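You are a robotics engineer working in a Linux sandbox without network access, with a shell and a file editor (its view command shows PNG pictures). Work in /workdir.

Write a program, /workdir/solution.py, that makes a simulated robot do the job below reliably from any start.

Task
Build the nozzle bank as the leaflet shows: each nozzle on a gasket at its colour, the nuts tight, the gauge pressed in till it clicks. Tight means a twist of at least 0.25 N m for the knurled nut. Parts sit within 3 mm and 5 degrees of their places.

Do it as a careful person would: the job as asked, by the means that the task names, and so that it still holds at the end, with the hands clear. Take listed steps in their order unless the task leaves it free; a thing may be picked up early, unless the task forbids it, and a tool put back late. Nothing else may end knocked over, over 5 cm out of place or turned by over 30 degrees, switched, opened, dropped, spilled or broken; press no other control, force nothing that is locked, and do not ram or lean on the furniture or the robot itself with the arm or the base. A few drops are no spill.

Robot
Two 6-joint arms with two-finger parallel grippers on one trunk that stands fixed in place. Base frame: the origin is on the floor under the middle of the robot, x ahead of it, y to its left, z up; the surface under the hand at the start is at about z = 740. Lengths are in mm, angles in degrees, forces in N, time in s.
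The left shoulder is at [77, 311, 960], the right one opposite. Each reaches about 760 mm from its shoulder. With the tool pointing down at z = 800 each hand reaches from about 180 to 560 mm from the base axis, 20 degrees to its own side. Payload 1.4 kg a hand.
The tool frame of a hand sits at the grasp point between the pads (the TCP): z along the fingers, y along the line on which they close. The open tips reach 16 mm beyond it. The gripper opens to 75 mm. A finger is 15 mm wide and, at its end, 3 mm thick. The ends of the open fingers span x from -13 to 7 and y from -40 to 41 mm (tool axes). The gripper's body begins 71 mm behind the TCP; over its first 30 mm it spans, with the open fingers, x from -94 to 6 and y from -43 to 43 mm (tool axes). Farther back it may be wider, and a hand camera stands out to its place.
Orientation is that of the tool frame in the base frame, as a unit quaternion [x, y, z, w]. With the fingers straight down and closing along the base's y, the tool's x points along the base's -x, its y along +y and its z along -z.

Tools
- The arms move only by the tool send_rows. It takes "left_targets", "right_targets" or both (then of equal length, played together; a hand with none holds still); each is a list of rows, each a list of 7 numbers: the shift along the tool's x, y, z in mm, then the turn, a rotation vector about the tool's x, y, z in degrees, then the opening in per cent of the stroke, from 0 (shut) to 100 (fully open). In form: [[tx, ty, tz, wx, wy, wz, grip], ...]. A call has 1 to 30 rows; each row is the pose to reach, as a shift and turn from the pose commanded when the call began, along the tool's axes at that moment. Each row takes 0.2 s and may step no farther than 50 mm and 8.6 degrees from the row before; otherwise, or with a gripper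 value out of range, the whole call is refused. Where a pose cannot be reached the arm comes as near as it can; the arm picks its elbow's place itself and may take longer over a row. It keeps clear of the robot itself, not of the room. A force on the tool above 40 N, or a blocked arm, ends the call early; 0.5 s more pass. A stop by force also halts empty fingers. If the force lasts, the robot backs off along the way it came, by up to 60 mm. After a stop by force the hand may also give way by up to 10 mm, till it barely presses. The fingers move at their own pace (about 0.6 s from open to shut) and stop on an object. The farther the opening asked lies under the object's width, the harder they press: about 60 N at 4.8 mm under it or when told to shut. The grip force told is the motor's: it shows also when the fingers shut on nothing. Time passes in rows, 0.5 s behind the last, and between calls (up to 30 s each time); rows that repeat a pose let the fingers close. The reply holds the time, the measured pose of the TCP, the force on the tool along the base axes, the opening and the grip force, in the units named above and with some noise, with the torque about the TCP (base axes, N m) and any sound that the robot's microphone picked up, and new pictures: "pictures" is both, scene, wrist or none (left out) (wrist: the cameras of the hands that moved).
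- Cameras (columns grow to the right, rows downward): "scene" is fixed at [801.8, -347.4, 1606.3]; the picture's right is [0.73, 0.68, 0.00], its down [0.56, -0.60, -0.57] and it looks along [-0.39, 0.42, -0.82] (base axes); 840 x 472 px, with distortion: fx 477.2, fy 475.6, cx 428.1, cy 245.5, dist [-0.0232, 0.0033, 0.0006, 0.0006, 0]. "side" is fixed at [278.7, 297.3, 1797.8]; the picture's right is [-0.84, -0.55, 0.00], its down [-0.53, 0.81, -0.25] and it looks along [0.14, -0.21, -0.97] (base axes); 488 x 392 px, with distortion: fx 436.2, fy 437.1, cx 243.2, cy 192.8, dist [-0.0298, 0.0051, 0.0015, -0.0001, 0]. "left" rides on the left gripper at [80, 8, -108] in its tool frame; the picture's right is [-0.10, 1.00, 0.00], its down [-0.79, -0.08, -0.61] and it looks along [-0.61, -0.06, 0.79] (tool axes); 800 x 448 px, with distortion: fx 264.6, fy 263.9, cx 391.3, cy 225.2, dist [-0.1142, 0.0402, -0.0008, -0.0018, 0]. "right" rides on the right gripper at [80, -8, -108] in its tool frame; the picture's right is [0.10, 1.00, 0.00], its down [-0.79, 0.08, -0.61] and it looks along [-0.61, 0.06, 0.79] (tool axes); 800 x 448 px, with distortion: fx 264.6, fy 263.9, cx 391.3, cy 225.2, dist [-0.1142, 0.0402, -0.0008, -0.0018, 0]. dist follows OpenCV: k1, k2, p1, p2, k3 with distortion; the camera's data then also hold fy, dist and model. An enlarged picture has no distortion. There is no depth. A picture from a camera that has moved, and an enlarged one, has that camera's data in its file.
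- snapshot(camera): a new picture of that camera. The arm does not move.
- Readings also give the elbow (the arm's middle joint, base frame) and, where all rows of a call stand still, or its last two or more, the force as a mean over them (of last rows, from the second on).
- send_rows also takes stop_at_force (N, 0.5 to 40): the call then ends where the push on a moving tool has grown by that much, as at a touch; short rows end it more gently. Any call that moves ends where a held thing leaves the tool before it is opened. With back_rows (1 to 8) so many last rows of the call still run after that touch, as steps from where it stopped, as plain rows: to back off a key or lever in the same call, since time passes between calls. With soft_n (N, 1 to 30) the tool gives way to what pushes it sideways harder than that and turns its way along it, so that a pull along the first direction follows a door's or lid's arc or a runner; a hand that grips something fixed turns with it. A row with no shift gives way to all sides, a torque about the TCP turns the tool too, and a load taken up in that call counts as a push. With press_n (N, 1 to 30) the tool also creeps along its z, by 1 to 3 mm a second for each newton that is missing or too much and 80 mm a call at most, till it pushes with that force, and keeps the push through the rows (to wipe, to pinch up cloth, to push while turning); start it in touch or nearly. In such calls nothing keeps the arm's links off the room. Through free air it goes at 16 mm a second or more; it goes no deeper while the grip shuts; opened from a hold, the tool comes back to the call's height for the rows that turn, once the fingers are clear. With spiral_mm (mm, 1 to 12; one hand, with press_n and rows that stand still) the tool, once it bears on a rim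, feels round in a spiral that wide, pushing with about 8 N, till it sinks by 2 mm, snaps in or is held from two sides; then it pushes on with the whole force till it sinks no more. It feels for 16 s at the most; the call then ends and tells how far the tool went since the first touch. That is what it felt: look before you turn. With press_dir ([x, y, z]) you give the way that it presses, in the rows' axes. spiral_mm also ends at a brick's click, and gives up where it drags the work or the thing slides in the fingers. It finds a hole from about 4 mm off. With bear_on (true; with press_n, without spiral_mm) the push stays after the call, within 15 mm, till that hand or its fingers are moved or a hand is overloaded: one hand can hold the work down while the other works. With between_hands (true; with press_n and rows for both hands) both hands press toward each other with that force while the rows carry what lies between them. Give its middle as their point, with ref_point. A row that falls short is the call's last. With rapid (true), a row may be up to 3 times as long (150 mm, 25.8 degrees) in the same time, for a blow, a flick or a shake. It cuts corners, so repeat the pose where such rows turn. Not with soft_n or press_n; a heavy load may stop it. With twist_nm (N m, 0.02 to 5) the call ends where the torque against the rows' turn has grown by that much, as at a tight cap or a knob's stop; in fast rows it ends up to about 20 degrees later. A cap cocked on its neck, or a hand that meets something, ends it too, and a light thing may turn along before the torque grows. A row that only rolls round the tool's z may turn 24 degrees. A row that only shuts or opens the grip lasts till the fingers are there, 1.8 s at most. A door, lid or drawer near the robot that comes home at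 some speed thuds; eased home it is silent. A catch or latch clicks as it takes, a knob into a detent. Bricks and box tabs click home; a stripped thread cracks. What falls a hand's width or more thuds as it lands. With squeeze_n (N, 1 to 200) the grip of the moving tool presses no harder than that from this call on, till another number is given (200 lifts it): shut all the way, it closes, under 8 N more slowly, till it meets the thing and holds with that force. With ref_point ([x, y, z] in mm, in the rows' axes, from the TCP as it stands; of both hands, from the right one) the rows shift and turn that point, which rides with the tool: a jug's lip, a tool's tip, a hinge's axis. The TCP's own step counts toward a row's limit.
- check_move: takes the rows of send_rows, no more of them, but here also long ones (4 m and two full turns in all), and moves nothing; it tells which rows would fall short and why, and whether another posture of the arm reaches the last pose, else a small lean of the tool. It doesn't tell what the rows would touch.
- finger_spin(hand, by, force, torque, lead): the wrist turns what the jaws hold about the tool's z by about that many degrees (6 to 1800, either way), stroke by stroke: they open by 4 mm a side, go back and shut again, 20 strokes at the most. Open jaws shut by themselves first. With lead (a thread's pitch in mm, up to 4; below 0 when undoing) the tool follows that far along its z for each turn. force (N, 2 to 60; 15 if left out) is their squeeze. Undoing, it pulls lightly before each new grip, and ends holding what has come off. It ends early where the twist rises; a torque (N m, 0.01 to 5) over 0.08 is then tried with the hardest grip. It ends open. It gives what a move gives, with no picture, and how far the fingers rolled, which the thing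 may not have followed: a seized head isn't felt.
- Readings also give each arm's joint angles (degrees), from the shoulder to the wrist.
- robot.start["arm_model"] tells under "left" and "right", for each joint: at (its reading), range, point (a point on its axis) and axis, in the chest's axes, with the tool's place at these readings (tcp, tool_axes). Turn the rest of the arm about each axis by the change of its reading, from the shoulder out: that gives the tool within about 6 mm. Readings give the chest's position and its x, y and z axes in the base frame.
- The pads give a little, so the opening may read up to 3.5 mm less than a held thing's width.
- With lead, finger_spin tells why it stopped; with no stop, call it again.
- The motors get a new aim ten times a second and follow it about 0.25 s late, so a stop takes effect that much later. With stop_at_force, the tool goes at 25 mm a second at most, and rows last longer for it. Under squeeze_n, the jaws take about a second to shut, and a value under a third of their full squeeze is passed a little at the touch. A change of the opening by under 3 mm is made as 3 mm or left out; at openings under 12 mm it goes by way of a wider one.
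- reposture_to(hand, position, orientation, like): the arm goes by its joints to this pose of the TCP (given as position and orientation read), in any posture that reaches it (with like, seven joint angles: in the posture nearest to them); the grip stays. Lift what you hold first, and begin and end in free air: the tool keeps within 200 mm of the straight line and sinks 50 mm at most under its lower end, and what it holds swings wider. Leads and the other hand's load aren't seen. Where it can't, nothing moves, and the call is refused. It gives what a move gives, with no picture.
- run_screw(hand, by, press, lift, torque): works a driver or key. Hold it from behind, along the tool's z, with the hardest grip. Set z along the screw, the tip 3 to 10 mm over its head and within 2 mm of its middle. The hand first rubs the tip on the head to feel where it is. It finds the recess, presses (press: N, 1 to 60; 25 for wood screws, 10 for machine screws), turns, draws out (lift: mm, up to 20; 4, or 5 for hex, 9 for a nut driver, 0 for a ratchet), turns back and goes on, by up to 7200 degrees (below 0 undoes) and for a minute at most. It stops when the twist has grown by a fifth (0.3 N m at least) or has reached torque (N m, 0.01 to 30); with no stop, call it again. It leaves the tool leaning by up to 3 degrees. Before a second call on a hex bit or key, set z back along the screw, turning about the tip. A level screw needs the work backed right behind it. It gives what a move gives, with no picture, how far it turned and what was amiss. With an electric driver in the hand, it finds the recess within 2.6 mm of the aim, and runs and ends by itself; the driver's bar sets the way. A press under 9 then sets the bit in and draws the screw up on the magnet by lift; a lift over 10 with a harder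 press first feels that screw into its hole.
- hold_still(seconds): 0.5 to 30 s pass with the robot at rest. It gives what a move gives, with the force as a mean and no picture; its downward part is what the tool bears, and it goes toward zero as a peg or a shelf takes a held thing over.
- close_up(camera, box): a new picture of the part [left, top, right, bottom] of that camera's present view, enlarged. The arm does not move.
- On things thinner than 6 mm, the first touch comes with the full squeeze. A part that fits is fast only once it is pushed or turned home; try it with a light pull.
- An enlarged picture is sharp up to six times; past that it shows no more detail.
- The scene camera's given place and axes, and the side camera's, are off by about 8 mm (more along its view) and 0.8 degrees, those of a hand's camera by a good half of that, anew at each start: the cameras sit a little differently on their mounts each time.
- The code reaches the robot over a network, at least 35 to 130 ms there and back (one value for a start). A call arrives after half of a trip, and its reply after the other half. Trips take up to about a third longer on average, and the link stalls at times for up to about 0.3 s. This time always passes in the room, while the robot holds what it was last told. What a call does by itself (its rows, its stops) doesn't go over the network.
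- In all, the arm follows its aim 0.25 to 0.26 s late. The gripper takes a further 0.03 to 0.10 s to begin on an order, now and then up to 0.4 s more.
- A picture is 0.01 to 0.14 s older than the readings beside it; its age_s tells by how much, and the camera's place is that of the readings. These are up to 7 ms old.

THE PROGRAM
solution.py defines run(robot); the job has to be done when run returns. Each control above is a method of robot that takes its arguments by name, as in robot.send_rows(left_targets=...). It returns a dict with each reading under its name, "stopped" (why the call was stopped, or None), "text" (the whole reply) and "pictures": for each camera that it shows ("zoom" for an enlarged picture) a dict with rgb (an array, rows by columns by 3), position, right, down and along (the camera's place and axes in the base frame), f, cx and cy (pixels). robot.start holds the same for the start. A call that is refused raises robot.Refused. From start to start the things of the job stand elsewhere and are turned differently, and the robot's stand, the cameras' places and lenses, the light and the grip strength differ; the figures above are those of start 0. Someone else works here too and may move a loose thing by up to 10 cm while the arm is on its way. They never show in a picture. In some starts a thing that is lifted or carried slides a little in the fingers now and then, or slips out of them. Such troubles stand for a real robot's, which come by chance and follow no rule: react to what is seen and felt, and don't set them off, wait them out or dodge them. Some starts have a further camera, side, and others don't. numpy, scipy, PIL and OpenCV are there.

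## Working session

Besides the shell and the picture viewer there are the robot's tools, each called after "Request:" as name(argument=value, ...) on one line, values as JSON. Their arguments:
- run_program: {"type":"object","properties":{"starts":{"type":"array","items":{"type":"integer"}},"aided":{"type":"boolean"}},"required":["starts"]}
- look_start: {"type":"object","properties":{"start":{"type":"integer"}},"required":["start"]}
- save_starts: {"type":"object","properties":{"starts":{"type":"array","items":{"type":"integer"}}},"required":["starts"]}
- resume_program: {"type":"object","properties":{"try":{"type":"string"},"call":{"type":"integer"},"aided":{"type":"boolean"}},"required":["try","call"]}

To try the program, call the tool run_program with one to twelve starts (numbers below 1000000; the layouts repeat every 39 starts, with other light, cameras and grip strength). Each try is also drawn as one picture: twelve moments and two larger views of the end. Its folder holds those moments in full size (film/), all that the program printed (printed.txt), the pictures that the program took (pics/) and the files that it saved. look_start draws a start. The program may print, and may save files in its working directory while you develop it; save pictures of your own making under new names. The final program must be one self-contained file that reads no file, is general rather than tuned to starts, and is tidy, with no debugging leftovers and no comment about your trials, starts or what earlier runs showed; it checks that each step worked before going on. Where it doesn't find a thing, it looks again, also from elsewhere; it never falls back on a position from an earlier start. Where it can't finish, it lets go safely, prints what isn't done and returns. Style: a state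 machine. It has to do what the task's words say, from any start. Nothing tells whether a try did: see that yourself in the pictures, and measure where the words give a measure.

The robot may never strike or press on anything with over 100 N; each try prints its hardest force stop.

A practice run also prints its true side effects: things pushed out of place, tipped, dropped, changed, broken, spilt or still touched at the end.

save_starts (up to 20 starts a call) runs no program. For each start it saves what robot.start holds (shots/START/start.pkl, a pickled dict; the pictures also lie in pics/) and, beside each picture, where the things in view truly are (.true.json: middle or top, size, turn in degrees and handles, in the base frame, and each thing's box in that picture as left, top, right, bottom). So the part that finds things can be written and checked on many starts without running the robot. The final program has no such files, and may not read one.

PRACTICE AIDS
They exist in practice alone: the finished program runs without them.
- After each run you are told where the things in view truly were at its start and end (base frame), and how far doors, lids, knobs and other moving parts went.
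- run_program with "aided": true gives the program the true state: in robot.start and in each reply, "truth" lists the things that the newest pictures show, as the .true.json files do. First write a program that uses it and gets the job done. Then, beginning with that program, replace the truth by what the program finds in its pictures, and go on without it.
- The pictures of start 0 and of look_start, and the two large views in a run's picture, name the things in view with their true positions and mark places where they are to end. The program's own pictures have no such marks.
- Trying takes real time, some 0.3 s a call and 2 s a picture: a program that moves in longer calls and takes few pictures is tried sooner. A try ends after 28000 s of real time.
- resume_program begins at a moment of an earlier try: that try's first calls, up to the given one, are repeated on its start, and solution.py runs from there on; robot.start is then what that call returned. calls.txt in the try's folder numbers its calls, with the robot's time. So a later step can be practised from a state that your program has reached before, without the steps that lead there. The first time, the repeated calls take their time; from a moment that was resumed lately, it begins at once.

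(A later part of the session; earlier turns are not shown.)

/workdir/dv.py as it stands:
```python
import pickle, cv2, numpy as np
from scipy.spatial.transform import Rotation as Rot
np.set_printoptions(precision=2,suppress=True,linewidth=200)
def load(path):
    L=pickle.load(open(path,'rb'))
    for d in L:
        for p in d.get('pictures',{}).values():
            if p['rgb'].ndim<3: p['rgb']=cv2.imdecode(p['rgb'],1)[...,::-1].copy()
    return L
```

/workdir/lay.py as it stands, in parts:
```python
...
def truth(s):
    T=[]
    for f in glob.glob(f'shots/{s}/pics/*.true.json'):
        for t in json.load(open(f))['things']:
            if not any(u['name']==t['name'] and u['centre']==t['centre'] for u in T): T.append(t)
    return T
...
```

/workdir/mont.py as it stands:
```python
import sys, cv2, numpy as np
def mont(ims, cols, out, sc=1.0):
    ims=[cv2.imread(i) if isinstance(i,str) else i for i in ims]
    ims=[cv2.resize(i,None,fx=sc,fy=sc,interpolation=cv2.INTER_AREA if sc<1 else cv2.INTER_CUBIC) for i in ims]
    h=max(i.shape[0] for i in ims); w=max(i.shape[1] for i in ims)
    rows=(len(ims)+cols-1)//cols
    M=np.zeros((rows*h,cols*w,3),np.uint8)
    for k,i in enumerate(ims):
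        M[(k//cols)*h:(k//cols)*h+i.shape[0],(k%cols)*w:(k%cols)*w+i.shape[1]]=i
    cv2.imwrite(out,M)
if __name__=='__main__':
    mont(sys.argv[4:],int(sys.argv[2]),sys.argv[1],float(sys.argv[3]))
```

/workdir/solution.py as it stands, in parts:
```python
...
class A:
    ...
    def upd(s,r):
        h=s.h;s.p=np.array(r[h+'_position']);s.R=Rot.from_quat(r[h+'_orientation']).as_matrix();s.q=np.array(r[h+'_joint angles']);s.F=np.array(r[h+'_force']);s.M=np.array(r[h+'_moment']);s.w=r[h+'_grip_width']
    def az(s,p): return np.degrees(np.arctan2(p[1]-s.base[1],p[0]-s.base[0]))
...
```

View /workdir/v/a.png

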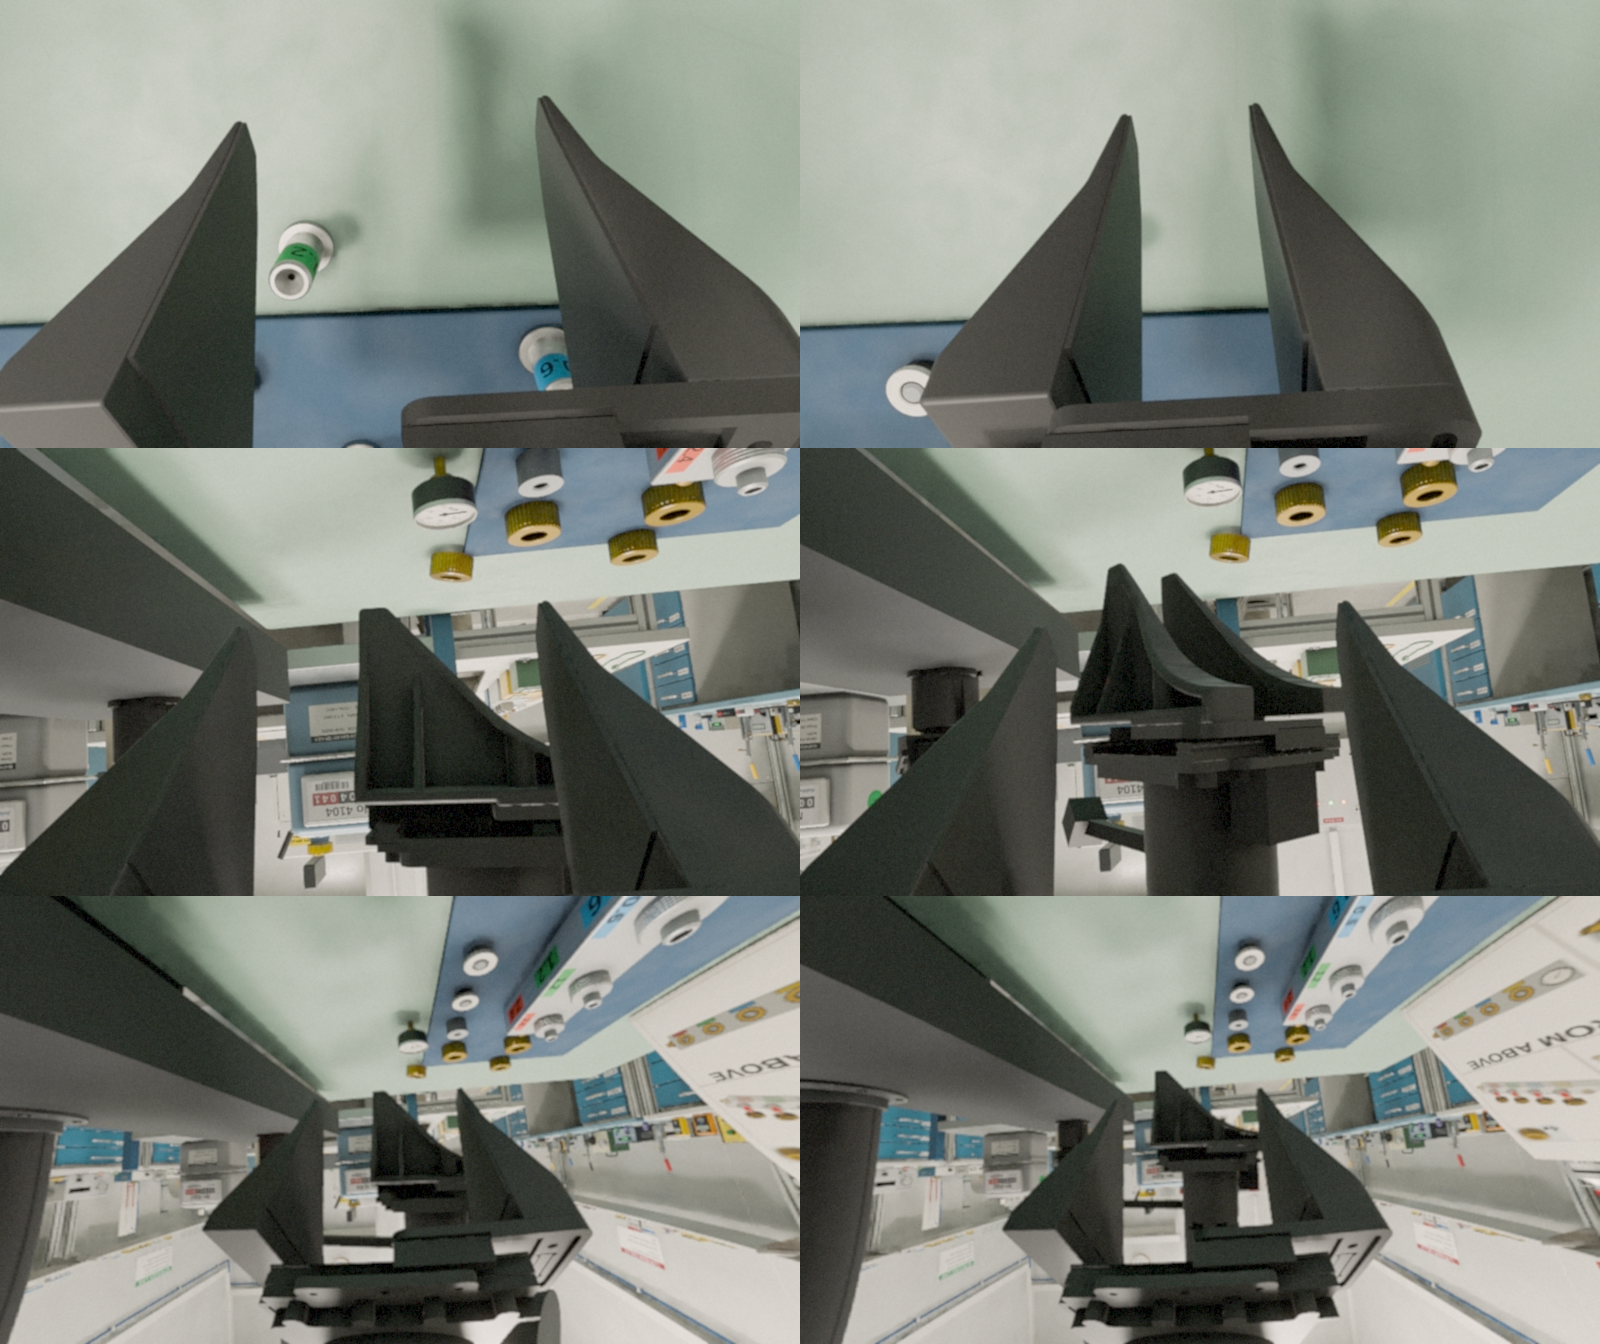

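```bash
cd /workdir; cat > src/a_base.py <<'E'
"""Builds the nozzle bank: gaskets, nozzles, nuts and gauge on the manifold block.

Lengths are in mm, angles in degrees, forces in N and torques in N m. The world frame is
the robot's base frame, pinned to the board by the hand cameras.
"""
from functools import cached_property, lru_cache

import cv2
import numpy as np
from scipy.optimize import least_squares
from scipy.spatial.transform import Rotation

X, Y, Z = np.eye(3)
TABLE_Z, BOARD_Z = 740.0, 748.0


class Setback(Exception):
    """A step did not work out; the state machine looks again and tries anew."""


# ---------------------------------------------------------------------------- geometry

def norm(v):
    return np.linalg.norm(v, axis=-1)


def unit(v):
    v = np.asarray(v, float)
    return v / (norm(v)[..., None] + 1e-12)


def apply(matrix, v):
    return (matrix @ np.asarray(v, float)[..., None])[..., 0]


def transposed(matrix):
    return np.swapaxes(matrix, -1, -2)


def turn(vector):
    """Rotation matrix (or a stack of them) of a rotation vector in degrees."""
    vector = np.radians(vector)
    return Rotation.from_rotvec(vector.reshape(-1, 3)).as_matrix().reshape(vector.shape + (3,))


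def turn_vector(matrix):
    vector = Rotation.from_matrix(matrix.reshape(-1, 3, 3)).as_rotvec()
    return np.degrees(vector).reshape(matrix.shape[:-1])


def about(axis, degrees):
    return turn(np.multiply.outer(degrees, axis))


def angle(a, b):
    return np.degrees(np.arccos(np.clip((unit(a) * unit(b)).sum(-1), -1, 1)))


def wrap(degrees):
    return (degrees + 180) % 360 - 180


def azimuth(v):
    return np.degrees(np.arctan2(v[..., 1], v[..., 0]))


def heading(degrees):
    return about(Z, degrees)[..., 0]


def swing(a, b):
    """The shortest rotation that takes direction a to direction b."""
    axis = np.cross(a, b)
    return turn(unit(axis if norm(axis) > 1e-9 else np.cross(a, X + 0.3 * Y)) * angle(a, b))


def grid(*axes):
    """All combinations of the given values, one column per axis."""
    return np.stack(np.meshgrid(*axes, indexing="ij"), -1).reshape(-1, len(axes)).astype(float)


class Pose:
    """A rigid placement, or a stack of them: origin p and axes R."""

    def __init__(self, p=(0, 0, 0), R=np.eye(3)):
        p, R = np.asarray(p, float), np.asarray(R, float)
        stack = np.broadcast_shapes(p.shape[:-1], R.shape[:-2])
        self.p, self.R = np.broadcast_to(p, stack + (3,)), np.broadcast_to(R, stack + (3, 3))

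    def __matmul__(self, other):
        return Pose(self.p + apply(self.R, other.p), self.R @ other.R)

    def __call__(self, points):
        origin = self.p if self.p.ndim == 1 else self.p[:, None]
        return np.asarray(points, float) @ transposed(self.R) + origin

    def __getitem__(self, index):
        return Pose(self.p[index], self.R[index])

    def __len__(self):
        return len(self.p)

    def inverse(self):
        return Pose(-apply(transposed(self.R), self.p), transposed(self.R))

    def shifted(self, shift):
        return Pose(self.p + shift, self.R)

    def moved(self, step, pivot=None):
        """Turned by step[3:] about the pivot (else its origin) and shifted by step[:3]."""
        pivot, rotation = self.p if pivot is None else pivot, turn(step[..., 3:])
        return Pose(pivot + apply(rotation, self.p - pivot) + step[..., :3], rotation @ self.R)

    def minus(self, other):
        """The step that takes the other pose to this one."""
        return np.concatenate([self.p - other.p, turn_vector(self.R @ transposed(other.R))], -1)

    @property
    def axis(self):
        return self.R[..., 2]

    @property
    def yaw(self):
        return azimuth(self.R[..., 0])

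    @property
    def tilt(self):
        return angle(self.axis, Z)


def level(x, y, z, yaw=0.0):
    return Pose([x, y, z], about(Z, yaw))


def tool_axes(yaw, tilt=0.0):
    """Fingers down with the hand camera facing along yaw; tilt leans the fingertips that way."""
    return about(Z, yaw) @ about(-Y, tilt) @ np.diag([-1.0, 1.0, -1.0])
E
cat > src/b_shapes.py <<'E'


# ---------------------------------------------------------------------------- shapes

def ring(z, radius, x=0.0, y=0.0):
    """Points and tangents of a level circle."""
    outward = heading(np.linspace(0, 360, max(16, int(2.5 * radius)), endpoint=False))
    return outward * radius + [x, y, z], np.cross(Z, outward)


def line(a, b, spacing=3.0):
    """Points and tangents of a straight edge."""
    a, b = np.array(a, float), np.array(b, float)
    count = max(2, int(norm(b - a) / spacing))
    shares = (np.arange(count)[:, None] + 0.7) / (count + 0.4)
    return a + shares * (b - a), np.tile(unit(b - a), (count, 1))


def polygon(corners, spacing=3.0):
    return [line(a, b, spacing) for a, b in zip(corners, corners[1:] + corners[:1])]


def rings(*circles):
    return np.vstack([ring(*circle)[0] for circle in circles])


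class Shape:
    """What a thing looks like and the room it takes, in its own frame.

    Cylinders are (x, y, radius, bottom, top), boxes are (low corner, high corner), and
    patches give surface points by colour.
    """

    def __init__(self, edges=(), cylinders=(), boxes=(), patches=None, middle=(0, 0, 0)):
        self.fixed_edges = list(edges)
        self.cylinders = np.array(cylinders, float).reshape(-1, 5)
        self.boxes = np.array(boxes, float).reshape(-1, 2, 3)
        self.patches = patches or {}
        self.middle = np.array(middle, float)

    def edges(self, eye):
        """Points and tangents of the edges that show from the eye."""
        found = self.fixed_edges + self.silhouettes(eye)
        points, tangents = (np.vstack(column) for column in zip(*found))
        shown = ~self.hides(points, eye)
        return points[shown], tangents[shown]

    def silhouettes(self, eye):
        found = []
        for x, y, radius, bottom, top in self.cylinders:
            sight = eye[:2] - [x, y]
            if norm(sight) > 1.2 * radius and top - bottom > 6:
                spread = np.degrees(np.arccos(radius / norm(sight)))
                for side in radius * heading(azimuth(sight) + np.array([-spread, spread])):
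                    found.append(line(side + [x, y, bottom], side + [x, y, top], 2.5))
        return found

    def hides(self, points, eye, skin=0.3):
        """Which points this shape covers from the eye."""
        sight = eye - points
        sight = np.where(abs(sight) < 1e-6, 1e-6, sight)
        hidden = np.zeros(len(points), bool)
        for x, y, radius, bottom, top in self.cylinders:
            span = np.sort((np.array([[bottom + skin], [top - skin]]) - points[:, 2]) / sight[:, 2], 0)
            near, far = np.clip(span, 0, 1)
            start, way = points[:, :2] - [x, y], sight[:, :2]
            share = np.clip(-(start * way).sum(1) / (way * way).sum(1), near, far)
            hidden |= (far > near) & (norm(start + share[:, None] * way) < radius - skin)
        for low, high in self.boxes:
            a, b = (low + skin - points) / sight, (high - skin - points) / sight
            hidden |= np.minimum(a, b).max(1).clip(0) < np.maximum(a, b).min(1).clip(None, 1)
        return hidden

    def distance(self, points):
        """How far the points are from the shape; below zero inside it."""
        overhangs = [abs(points - (low + high) / 2) - (high - low) / 2 for low, high in self.boxes]
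        for x, y, radius, bottom, top in self.cylinders:
            height = abs(points[..., 2] - (bottom + top) / 2) - (top - bottom) / 2
            overhangs.append(np.stack([norm(points[..., :2] - [x, y]) - radius, height], -1))
        return np.min([norm(o.clip(0)) + o.max(-1).clip(None, 0) for o in overhangs], 0)

    @cached_property
    def hull(self):
        """Points spread over the outside."""
        points = [rings((bottom, r, x, y), ((bottom + top) / 2, r, x, y), (top, r, x, y))[::2]
                  for x, y, r, bottom, top in self.cylinders]
        for low, high in self.boxes:
            counts = np.ceil((high - low) / 18).astype(int) + 1
            lattice = grid(*map(np.linspace, low, high, counts))
            points.append(lattice[((lattice == low) | (lattice == high)).any(1)])
        return np.vstack(points)

    @cached_property
    def reach(self):
        """Radius about the middle that holds the whole shape."""
        return norm(self.hull - self.middle).max()


class BoardShape(Shape):
    """The board with its four gasket posts and the gauge holder; its top is at z = 0."""

    HALF = np.array([150.0, 360.0, 0.0])
    POSTS = [(-118, 168, 9), (-118, 106, 9), (-118, -53, 9), (-118, -115, 9)]

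    def __init__(self, edges=()):
        stands = [(x, y, 11, 0, z) for x, y, z in self.POSTS] + [(-115, -180, 13, 0, 20)]
        super().__init__(edges, stands, [(-self.HALF - 8 * Z, self.HALF)])

    def silhouettes(self, eye):
        found = []
        for across, along in ((X, Y), (-X, Y), (Y, X), (-Y, X)):
            out, run = across * (self.HALF - 0.2), along * self.HALF
            foot = out - Z * (7.8 if eye @ across > out @ across else 0.2)
            found.append(line(foot - run, foot + run, 6))
        return found


# The block's frame lies on the middle of its underside; x points to the inlet.
PORT_X = {"yellow": -82.1, "blue": -12.1, "green": 57.9, "red": 127.9}
PORT_Y, SOCKET_X = 4.4, -139.3
BOSS_TOP, SPIGOT_TOP, SOCKET_TOP = 50.0, 60.0, 52.0


def block_shape():
    edges = polygon([(-162, -31.6, 35.6), (162, -31.6, 35.6), (162, 31.6, 35.6), (-162, 31.6, 35.6)], 8)
    edges += [ring(SOCKET_TOP, 8.6, SOCKET_X, PORT_Y), ring(SOCKET_TOP, 5.8, SOCKET_X, PORT_Y),
              ring(36, 8.9, SOCKET_X, PORT_Y)]
    cylinders = [(SOCKET_X, PORT_Y, 8.9, 36, SOCKET_TOP)]
    patches = {"gold": rings((44, 8.9, SOCKET_X, PORT_Y))}
    for colour, x in PORT_X.items():
        edges += polygon([(x - 20, -29.6, 36), (x + 20, -29.6, 36), (x + 20, -18.7, 36), (x - 20, -18.7, 36)])
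        edges += polygon([(x - 20, -32, 11), (x + 20, -32, 11), (x + 20, -32, 29), (x - 20, -32, 29)])
        edges += [ring(36, 16.1, x, PORT_Y), ring(BOSS_TOP, 15, x, PORT_Y), ring(BOSS_TOP, 6.4, x, PORT_Y),
                  ring(SPIGOT_TOP, 3.9, x, PORT_Y)]
        cylinders += [(x, PORT_Y, 16.2, 36, BOSS_TOP - 0.8), (x, PORT_Y, 6.4, 49, SPIGOT_TOP - 0.8)]
        label = grid(x + np.array([-17, -13, 13, 17]), [-27, -24, -21], [36])
        tone = {"yellow": "gold", "blue": "sky"}.get(colour, colour)
        patches[tone] = np.vstack([label, patches.get(tone, label[:0])])
    boxes = [((-162.5, -32, 0), (162.5, 32, 36)), ((162, -11, 7), (184, 11, 29))]
    return Shape(edges, cylinders, boxes, patches, (0, 0, 30))


def nozzle_shape(colour):
    circles = [(0, 14.5), (4, 14.3), (18, 10.1), (40, 10.1), (42, 8.7), (42, 6.3), (0, 7)]
    band = {"gold" if colour == "yellow" else colour: rings((21, 10.1), (29, 10.1), (37, 10.1))}
    return Shape([ring(*c) for c in circles], [(0, 0, 14.4, 0, 4), (0, 0, 10, 4, 41)], [], band, 21 * Z)


BOARD = BoardShape()
STOCKED_BOARD = BoardShape([ring(z + 4, 14.5, x, y) for x, y, z in BoardShape.POSTS])
BLOCK = block_shape()
NOZZLES = {colour: nozzle_shape(colour) for colour in PORT_X}
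GASKET = Shape([ring(0, 14.5), ring(4, 14.5), ring(4, 7.1), ring(0, 7.1)], [(0, 0, 14.5, 0, 4)], [],
               {"pale": rings((4, 11), (0, 11))}, 2 * Z)
NUT = Shape([ring(0, 20.3), ring(21, 19.8), ring(21, 10.5), ring(0, 16.5)], [(0, 0, 20.3, 0, 20.6)], [],
            {"gold": rings((6, 20.4), (15, 20.4), (21, 15), (0, 18.5))}, 10.5 * Z)
GAUGE = Shape([ring(0, 4), ring(20.7, 20), ring(35.4, 20.4), ring(38, 20.3), ring(38, 18.8)],
              [(0, 0, 4, 0, 20.7), (0, 0, 20.1, 20.7, 37.8)], [],
              {"pale": rings((38, 9), (38, 15)), "dark": rings((28, 20.2), (20.7, 14)),
               "gold": rings((8, 4.1))[::2]}, 25 * Z)

# A finger by its sections: place along the tool's z, thickness, and the pad's far edge in x.
FINGER_FRONT, FINGER_TIP = 7.0, 16.0
FINGER = np.array([(16, 2.65, -3.6), (13, 3.3, -6.4), (8, 4.1, -11.1), (0, 5.5, -17.8), (-6, 6.5, -21.2),
                   (-12, 7.75, -24.9), (-20, 11.1, -30.1), (-30, 15.2, -36.3), (-40, 19.3, -43),
                   (-50, 23.4, -62), (-60, 25.5, -94)])


class HandShape(Shape):
    """The gripper at an opening, in the tool frame."""

    def __init__(self, opening):
        self.half = opening / 2
        span = max(self.half + 26, 50)
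        edges, boxes = [], [((-94, -span, -101), (FINGER_FRONT, span, -58))]
        for side in (-1, 1):
            pad = side * self.half
            edges.append(line((FINGER_FRONT - 1, pad, FINGER_TIP), (FINGER[0, 2], pad, FINGER_TIP)))
            for (z0, thick0, far0), (z1, thick1, far1) in zip(FINGER, FINGER[1:]):
                outer0, outer1 = pad + side * thick0, pad + side * thick1
                if z1 > -55:
                    edges.append(line((FINGER_FRONT, outer0, z0), (FINGER_FRONT, outer1, z1), 2))
                if z1 > -45 and opening > 25:
                    edges.append(line((far0, pad, z0), (far1, pad, z1), 2))
                boxes.append(((far1, min(pad, outer1), z1), (FINGER_FRONT, max(pad, outer1), z0)))
        super().__init__(edges, [], boxes)

    def edges(self, eye):
        return tuple(np.vstack(column) for column in zip(*self.fixed_edges))

    @cached_property
    def fingers(self):
        points = []
        for z in (16, 13, 9, 4, -2, -10, -20, -32, -45):
            thick, far = (np.interp(-z, -FINGER[:, 0], FINGER[:, k]) for k in (1, 2))
            xs = np.linspace(far, FINGER_FRONT, 3 + int(-far / 14))
            points.append(grid(xs, np.outer([-1, 1], [self.half, self.half + thick]).ravel(), [z]))
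        return np.vstack(points)

    @cached_property
    def body(self):
        """Points of the rails, the wrist and the camera."""
        span = self.boxes[0, 1, 1]
        return np.vstack([grid(np.linspace(-94, 7, 5), np.linspace(-span, span, 5), [-60]),
                          grid([-94, -44, 7], [-span, 0, span], [-101]),
                          rings((-150, 42, -44), (-205, 42, -44))[::13],
                          grid([60, 80, 100], [-26, 0, 26], [-126, -90]), grid([35], [-15, 15], [-115])])


@lru_cache(maxsize=200)
def hand_shape(opening):
    return HandShape(opening)
E
cat > src/c_vision.py <<'E'


# ---------------------------------------------------------------------------- vision

DIRECTIONS = 8
COLOURS = ("gold", "red", "green", "blue", "sky", "pale", "dark")


def ramp(values, low, high):
    return np.clip((values - low) / (high - low), 0, 1)


def sample(image, pixels):
    pixels = pixels.astype(np.float32)
    return cv2.remap(image, pixels[..., 0], pixels[..., 1], cv2.INTER_LINEAR, borderMode=cv2.BORDER_REPLICATE)


class Image:
    """Pixels, with the maps of edges and colours that are drawn from them."""

    def __init__(self, rgb):
        self.rgb = np.ascontiguousarray(rgb)
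        self.size = np.array(rgb.shape[1::-1])
        self.spread_maps = {}

    @cached_property
    def lab(self):
        lab = cv2.cvtColor(self.rgb.astype(np.float32) / 255, cv2.COLOR_RGB2Lab)
        return cv2.GaussianBlur(lab, (0, 0), 0.7)

    @cached_property
    def chroma(self):
        """Logarithms of red and of blue against green, which shadows leave alone."""
        logs = np.log(cv2.GaussianBlur(self.rgb.astype(np.float32), (0, 0), 0.7) + 10)
        return logs[..., 0] - logs[..., 1], logs[..., 2] - logs[..., 1]

    @cached_property
    def colours(self):
        (red, blue), light = self.chroma, self.lab[..., 0]
        return {"gold": ramp(blue, -0.3, -0.55) * ramp(red, -0.3, -0.15) * ramp(red + 0.25 * blue, 0.4, 0.2),
                "red": ramp(red + 0.25 * blue, 0.2, 0.4),
                "green": ramp(red, -0.3, -0.5) * ramp(blue, -0.12, -0.28),
                "blue": ramp(red, -0.55, -0.85) * ramp(blue, -0.05, 0.08),
                "sky": ramp(red, -0.2, -0.35) * ramp(blue, 0.05, 0.15) * ramp(light, 42, 52),
                "pale": ramp(light, 35, 55) * ramp(np.hypot(red, blue), 0.25, 0.12),
                "dark": ramp(light, 28, 16)}

    @cached_property
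    def maps(self):
        """One map per edge direction, then one per colour, all from 0 to 1."""
        gx, gy = (cv2.Sobel(self.lab, -1, dx, 1 - dx) / 8 for dx in (1, 0))
        xx, xy, yy = (gx * gx).sum(2), (gx * gy).sum(2), (gy * gy).sum(2)
        normals = heading(np.arange(DIRECTIONS) * 180 / DIRECTIONS).astype(np.float32)
        slopes = np.sqrt(abs(np.array([xx * c * c + 2 * xy * c * s + yy * s * s for c, s, _ in normals])))
        edges = np.minimum(slopes / 4, 1) * (slopes >= 0.9 * slopes.max(0))
        return np.concatenate([edges, [self.colours[c] for c in COLOURS]]).astype(np.float32)

    def spread(self, width):
        """The maps, smeared over so many pixels."""
        if width not in self.spread_maps:
            kernel = np.ones((width | 1, width | 1), np.uint8)
            self.spread_maps[width] = np.array([
                cv2.GaussianBlur(cv2.dilate(m, kernel) if k < DIRECTIONS else m, (0, 0), 0.3 + width / 2)
                for k, m in enumerate(self.maps)])
        return self.spread_maps[width]


class View:
    """An image with its lens, the camera's pose, and the things that stand in its way."""

    def __init__(self, image, focal, centre, distortion, camera, covers=()):
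        self.image, self.focal, self.centre, self.distortion = image, focal, centre, distortion
        self.camera, self.covers = camera, list(covers)

    @classmethod
    def of(cls, picture, camera=None, covers=()):
        if camera is None:
            axes = np.array([picture["right"], picture["down"], picture["along"]]).T
            camera = Pose(picture["position"], turn(turn_vector(axes)))
        focal = np.array([picture["f"], picture.get("fy", picture["f"])])
        centre = np.array([picture["cx"], picture["cy"]])
        return cls(Image(picture["rgb"]), focal, centre, picture.get("dist"), camera, covers)

    def within(self, frame):
        """The same view, told in another frame."""
        back = frame.inverse()
        covers = [(shape, back @ pose) for shape, pose in self.covers]
        return View(self.image, self.focal, self.centre, self.distortion, back @ self.camera, covers)

    def project(self, points):
        local = (points - self.camera.p) @ self.camera.R
        flat = local[..., :2] / np.maximum(local[..., 2:], 1)
        if self.distortion is not None:
            k1, k2, p1, p2 = self.distortion[:4]
            a, b = flat[..., 0], flat[..., 1]
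            r2 = a * a + b * b
            radial = 1 + r2 * (k1 + k2 * r2) + 2 * (p1 * b + p2 * a)
            flat = np.stack([a * radial + p2 * r2, b * radial + p1 * r2], -1)
        return flat * self.focal + self.centre

    def scale(self, point):
        """Pixels per mm at a point."""
        return self.focal[0] / norm(point - self.camera.p)

    def shows(self, points, covers=()):
        pixels = self.project(points)
        shown = ((pixels > 3) & (pixels < self.image.size - 4)).all(-1)
        shown &= angle(points - self.camera.p, self.camera.axis) < 63
        for shape, pose in [*self.covers, *covers]:
            back = pose.inverse()
            shown[shown] = ~shape.hides(back(points[shown]), back(self.camera.p))
        return shown

    def plan(self, xs, ys, z):
        """The picture laid flat on a level plane, with the mask of what it shows."""
        points = grid(xs, ys, [z])
        pixels = self.project(points).reshape(len(xs), len(ys), 2)
        return Image(sample(self.image.rgb, pixels)), self.shows(points).reshape(len(xs), len(ys))

    def crop(self, point, radius, finest=3.0):
        """A small view without distortion that looks straight at a point."""
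        scale = min(self.scale(point) * 1.3, finest)
        half, focal = int(radius * scale) + 6, scale * norm(point - self.camera.p)
        camera = Pose(self.camera.p, swing(self.camera.axis, point - self.camera.p) @ self.camera.R)
        steps = np.arange(-half, half + 1)
        rays = camera(grid(steps, steps, [focal])[:, [1, 0, 2]] / scale).reshape(len(steps), len(steps), 3)
        blur = max(0.4 * self.scale(point) / scale, 0.1)
        rgb = sample(cv2.GaussianBlur(self.image.rgb, (0, 0), blur), self.project(rays))
        return Crop(self, Image(rgb), np.array([focal, focal]), np.array([half, half]), camera)


class Crop(View):
    def __init__(self, whole, image, focal, centre, camera):
        super().__init__(image, focal, centre, None, camera)
        self.whole = whole

    def shows(self, points, covers=()):
        return super().shows(points) & self.whole.shows(points, covers)


class Fit:
    """A pose found in a view; score is the share of the shape that the view bears out."""

    def __init__(self, pose, score=0.0, shown=0.0, information=None):
        self.pose, self.score, self.shown, self.information = pose, score, shown, information


class Matcher:
    """Lays a shape over a view. Spreads are six deviations: shifts, then turns about the pivot."""

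    def __init__(self, view, shape, covers=(), pivot=None):
        self.view, self.shape, self.covers, self.fixed_pivot = view, shape, covers, pivot
        self.random = np.random.default_rng(0)

    def pivot(self, pose):
        return pose(self.shape.middle) if self.fixed_pivot is None else self.fixed_pivot

    def outline(self, pose):
        """Edge points that show, their normals in the picture, and their share of all."""
        points, tangents = self.shape.edges(pose.inverse()(self.view.camera.p))
        points, tangents = pose(points), tangents @ pose.R.T
        shown = self.view.shows(points, self.covers)
        points, tangents = points[shown], tangents[shown]
        along = unit(self.view.project(points + 0.01 * tangents) - self.view.project(points))
        return points, along[:, ::-1] * [1, -1], shown.mean()

    def patches(self, pose):
        """Coloured points that show, and the maps they belong to."""
        eye, points, layers = pose.inverse()(self.view.camera.p), [np.zeros((0, 3))], []
        for colour, patch in self.shape.patches.items():
            patch = pose(patch[~self.shape.hides(patch, eye)])
            points.append(patch[self.view.shows(patch, self.covers)])
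            layers += [DIRECTIONS + COLOURS.index(colour)] * len(points[-1])
        return np.vstack(points), np.array(layers, int)

    def features(self, pose):
        points, normals, _ = self.outline(pose)
        layers = np.round(azimuth(normals) * DIRECTIONS / 180).astype(int) % DIRECTIONS
        kinds = [(p[::1 + len(p) // 220], k[::1 + len(p) // 220], weight)
                 for p, k, weight in ((points, layers, 0.65), (*self.patches(pose), 0.35))]
        weights = [np.full(len(p), weight / max(len(p), 12)) for p, _, weight in kinds]
        return np.vstack([k[0] for k in kinds]), np.concatenate([k[1] for k in kinds]), np.concatenate(weights)

    def read(self, maps, points, layers):
        pixels = np.clip(self.view.project(points).round(), 0, self.view.image.size - 1).astype(int)
        return maps[layers, pixels[..., 1], pixels[..., 0]]

    def search(self, guesses, spread, tries=500, keep=3):
        """The most likely poses about the guesses, by random search from coarse to fine."""
        spread = np.array(spread, float)
        runs = [(0, guess, self.features(guess), np.zeros((1, 6))) for guess in guesses]
        runs = [run for run in runs if len(run[2][0]) > 10]
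        if not runs:
            return []
        points, pivot = runs[0][2][0], self.pivot(runs[0][1])
        trial = Pose().moved(self.random.normal(size=(30, 6)) * spread, pivot)
        scatter = np.median(norm(self.view.project(trial(points)) - self.view.project(points)))
        widths = [w for w in (11, 7, 4, 2) if w < scatter / 2.2] + [1]
        for stage, width in enumerate(widths):
            share = 1.0 if stage == 0 else min(0.6, 1.2 * widths[stage - 1] / scatter)
            scored = []
            for _, guess, (points, layers, weights), best in runs:
                steps = best[self.random.integers(len(best), size=tries)]
                steps = np.vstack([best, steps + self.random.normal(size=(tries, 6)) * spread * share])
                moved = Pose().moved(steps, self.pivot(guess))(points)
                scores = self.read(self.view.image.spread(width), moved, layers) @ weights
                scores -= 0.004 * ((steps / np.maximum(spread, 1e-3)) ** 2).sum(1)
                scored.append((scores.max(), guess, (points, layers, weights), steps[np.argsort(-scores)[:10]]))
            runs = sorted(scored, key=lambda run: -run[0])[:keep if stage else 2 * keep]
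        return [guess.moved(best[0], self.pivot(guess)) for _, guess, _, best in runs[:keep]]

    def nearest_edges(self, pixels, normals, window):
        """Along each normal: the offset of the likeliest edge, and its strength."""
        offsets = np.arange(-window - 1, window + 1.01, 0.5)
        rays = pixels[:, None] + offsets[:, None] * normals[:, None]
        along = (normals[:, ::-1] * [1, -1])[:, None]
        profile = sum(sample(self.view.image.lab, rays + k * along) for k in (-1, 0, 1)) / 3
        slope = norm(profile[:, 2:] - profile[:, :-2])
        before, here, after, offsets = slope[:, :-2], slope[:, 1:-1], slope[:, 2:], offsets[2:-2]
        merit = np.sqrt(here) * np.exp(-0.5 * (offsets / (0.6 * window)) ** 2) * (here >= before) * (here > after)
        pick = np.arange(len(pixels)), merit.argmax(1)
        bend = np.minimum(before[pick] - 2 * here[pick] + after[pick], -1e-6)
        fine = np.clip(0.5 * (before[pick] - after[pick]) / bend, -0.5, 0.5)
        return offsets[pick[1]] + 0.5 * fine, here[pick] * (merit[pick] > 0)

    def equations(self, pose, window):
        """Per edge point: how a step moves it across its edge, how far off it is, and its weight."""
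        points, normals, shown = self.outline(pose)
        if len(points) < 8:
            return np.zeros((0, 6)), np.zeros(0), np.zeros(0), shown
        pixels = self.view.project(points)
        offsets, strength = self.nearest_edges(pixels, normals, window)
        nudged = Pose().moved(np.eye(6) * 0.01, self.pivot(pose))(points)
        slopes = ((self.view.project(nudged) - pixels) * normals).sum(2).T / 0.01
        return slopes, offsets, ramp(strength, 0.7, 4), shown

    def refine(self, pose, prior, spread, windows=(4, 3, 2, 2)):
        """Pulls the pose onto the edges, held to the prior within the spread."""
        hold = np.diag(1 / np.maximum(spread, 1e-3) ** 2)
        for window in windows:
            slopes, offsets, weights, shown = self.equations(pose, window)
            if not len(offsets):
                return Fit(pose)
            pivot = self.pivot(pose)
            drift = np.r_[pose(self.shape.middle) - prior(self.shape.middle), pose.minus(prior)[3:]]
            if self.fixed_pivot is not None:
                drift[:3] = (pose @ prior.inverse())(pivot) - pivot
            step, trust = np.zeros(6), 6 * min(1, 50 / len(offsets))
            for _ in range(5):
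                robust = weights / (1 + ((offsets - slopes @ step) / (0.25 * window)) ** 2)
                information = trust * (slopes.T * robust) @ slopes
                step = np.linalg.solve(information + hold, trust * slopes.T @ (robust * offsets) - hold @ drift)
            pose = pose.moved(step, pivot)
        score = (weights * np.exp(-0.5 * ((offsets - slopes @ step) / 0.8) ** 2)).mean()
        points, layers = self.patches(pose)
        if len(points) > 3:
            score *= 0.3 + 0.7 * ramp(self.read(self.view.image.maps, points, layers).mean(), 0, 0.6)
        return Fit(pose, score, shown, information)

    def find(self, guesses, spread, tries=500, keep=3):
        fits = [self.refine(pose, pose, np.array(spread, float)) for pose in self.search(guesses, spread, tries, keep)]
        return max(fits, key=lambda fit: fit.score, default=Fit(guesses[0]))


def find_board(view):
    """The board's pose from a fixed camera: a blue rectangle on the pale table."""
    cell, xs, ys = 4, np.arange(100, 1050, 4), np.arange(-700, 750, 4)
    image, shown = view.plan(xs, ys, BOARD_Z)
    (red, blue), light = image.chroma, image.lab[..., 0]
    evidence = ramp(blue - red, 0.2, 0.35) * (blue > 0.05) - (blue - red < 0.15) * ramp(light, 30, 45) * (red < 0)
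    evidence, half = (evidence * shown).astype(np.float32), 105
    cells, best = grid(*[np.arange(-half, half + 1) * cell] * 2, [0]), (-np.inf, None)
    for yaw in range(-24, 25, 2):
        outside = (abs(cells @ about(Z, yaw)) - BoardShape.HALF).max(1).reshape(2 * half + 1, -1)
        pattern = np.where(outside <= 0, 1, -1.0 * (outside < 40)).astype(np.float32)
        match = cv2.filter2D(evidence, -1, pattern, borderType=cv2.BORDER_CONSTANT)
        i, j = np.unravel_index(match.argmax(), match.shape)
        if match[i, j] > best[0]:
            best = match[i, j], level(xs[i], ys[j], BOARD_Z, yaw)
    return Matcher(view, STOCKED_BOARD).find([best[1]], [8, 8, 4, 0.4, 0.4, 1.2], 1500, 1)
E
cat > build.py <<'E'
import glob,sys
def source(upto='z'): return ''.join(open(f).read() for f in sorted(glob.glob('/workdir/src/*.py')) if f.split('/')[-1][0]<=upto)
if __name__=='__main__':
    s=source()
    for f in sys.argv[1:]: s+='\n\n'+open(f).read()
    open('/workdir/solution.py','w').write(s); open('/workdir/sol.py','w').write(source())
E
cat > devlib.py <<'E'
import build,pickle,json,glob,time,sys
open('/workdir/sol.py','w').write(build.source())
from sol import *
import sol
from dv import load
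from mont import mont
from lay import truth
np.set_printoptions(precision=2,suppress=True,linewidth=200)
def overlay(m,pose,sc=2,text=None,im=None,col=(255,0,255)):
    v=m.view
    if im is None: im=cv2.resize(v.image.rgb[...,::-1],None,fx=sc,fy=sc,interpolation=cv2.INTER_CUBIC)
    for u in v.project(m.outline(pose)[0]): cv2.circle(im,tuple(np.round(((u+.5)*sc-.5)*8).astype(int)),9,col,-1,cv2.LINE_AA,3)
    if text: cv2.putText(im,text,(3,13),0,.45,(0,0,0),3); cv2.putText(im,text,(3,13),0,.45,(255,255,255),1)
    return im
def board_truth(T):
    b=[t for t in T if 'board' in t['name']]
    if b: return level(*b[0]['centre'][:2],748,b[0]['yaw']+90)
    g=np.array([t['centre'] for t in T if 'gasket' in t['name']]); g=g[np.argsort(-g[:,1])]; yaw=azimuth(g[0]-g[-1])-90
    return level(*(g.mean(0)-about(Z,yaw)@np.mean(BoardShape.POSTS,0))[:2],748,yaw)
E
cat > t_sb.py <<'E'
from devlib import *
ims=[]
for s in range(29):
    st=pickle.load(open(f'shots/{s}/start.pkl','rb')); T=truth(s); b=board_truth(T); t=time.time()
    v=View.of(st['pictures']['scene']); f=find_board(v)
    print(s,f.pose.minus(b).round(1),'%.2f %.2f %.1fs'%(f.score,f.shown,time.time()-t))
    ims.append(overlay(Matcher(v,STOCKED_BOARD),f.pose,1,str(s)))
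mont(ims,5,'v/a.png',.45)
E
python3 t_sb.py
```

```text
0 [ 1.1 -8.7 -3.  -0.2  0.2  0.4] 0.96 0.94 0.6s
1 [-4.1  1.4 -1.8  0.2  0.2 -0.4] 0.92 1.00 0.3s
2 [14.8 -7.3 13.2 -0.4 -1.   0.3] 0.93 1.00 0.3s
3 [-13.1   3.6  14.7   0.2   0.7   0.2] 0.93 0.94 0.3s
4 [-13.  -17.5   1.6  -0.8   0.4  -0.6] 0.97 1.00 0.3s
5 [  6.  -24.    0.4  -0.6  -0.3   0.8] 0.92 0.98 0.3s
6 [-0.7 10.5  0.8 -0.3  0.8  0.6] 0.87 1.00 0.3s
7 [ 2.4  5.4  0.7  0.2 -0.6 -0.3] 0.97 1.00 0.4s
8 [ 4.7  5.4  3.8 -0.2 -0.2 -0.3] 0.97 0.91 0.3s
9 [-3.5  1.8 -5.5  0.1  0.3 -0.2] 0.95 1.00 0.3s
10 [-8.1 -3.8 -9.6 -0.1  0.  -0.4] 0.96 0.96 0.3s
11 [ -5.8  -0.8 -18.2  -0.7   0.3   0.2] 0.94 1.00 0.3s
12 [ 0.7 -1.7  7.4  0.   0.  -0.3] 0.68 1.00 0.3s
13 [-11.6  -5.   18.1   1.    0.1  -0.1] 0.85 0.95 0.3s
14 [-7.1  3.2 -4.6 -0.5  0.3  0.1] 0.93 0.90 0.4s
15 [-9.3 11.1  5.   0.2  0.2 -0.2] 0.95 1.00 0.3s
16 [-7.5  7.1 -4.6  0.5  0.4 -0.3] 0.97 0.96 0.3s
17 [ 2.5  3.  18.3  0.7 -0.1 -0.3] 0.93 1.00 0.3s
18 [-4.4  3.2  5.   0.2  0.1 -0.2] 0.96 0.96 0.3s
19 [ 2.3  5.8  2.2 -0.  -0.2 -0.2] 0.94 1.00 0.3s
20 [ 0.4  6.1 -4.7  0.6 -0.2 -0.4] 0.92 1.00 0.3s
21 [-22.7 -11.9  -3.4  -0.3   0.6   0.3] 0.94 1.00 0.3s
22 [ 5.6  2.4 -6.6 -0.1 -0.4 -0.3] 0.95 1.00 0.3s
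23 [13.6  3.9  3.2 -0.1  0.3  0.9] 0.93 1.00 0.3s
24 [ -0.5  -9.3 -10.9  -0.2  -0.2  -0. ] 0.94 0.98 0.3s
25 [-0.  -2.8  9.5 -0.   0.1  0.2] 0.95 1.00 0.3s
26 [-0.3  3.7  0.4  0.1  0.4 -0.4] 0.96 1.00 0.3s
27 [-14.9  -5.   -5.8   0.    0.1  -0.9] 0.93 0.99 0.3s
28 [ -9.5   3.6 -14.8  -0.4   0.1   0.3] 0.95 1.00 0.3s
```

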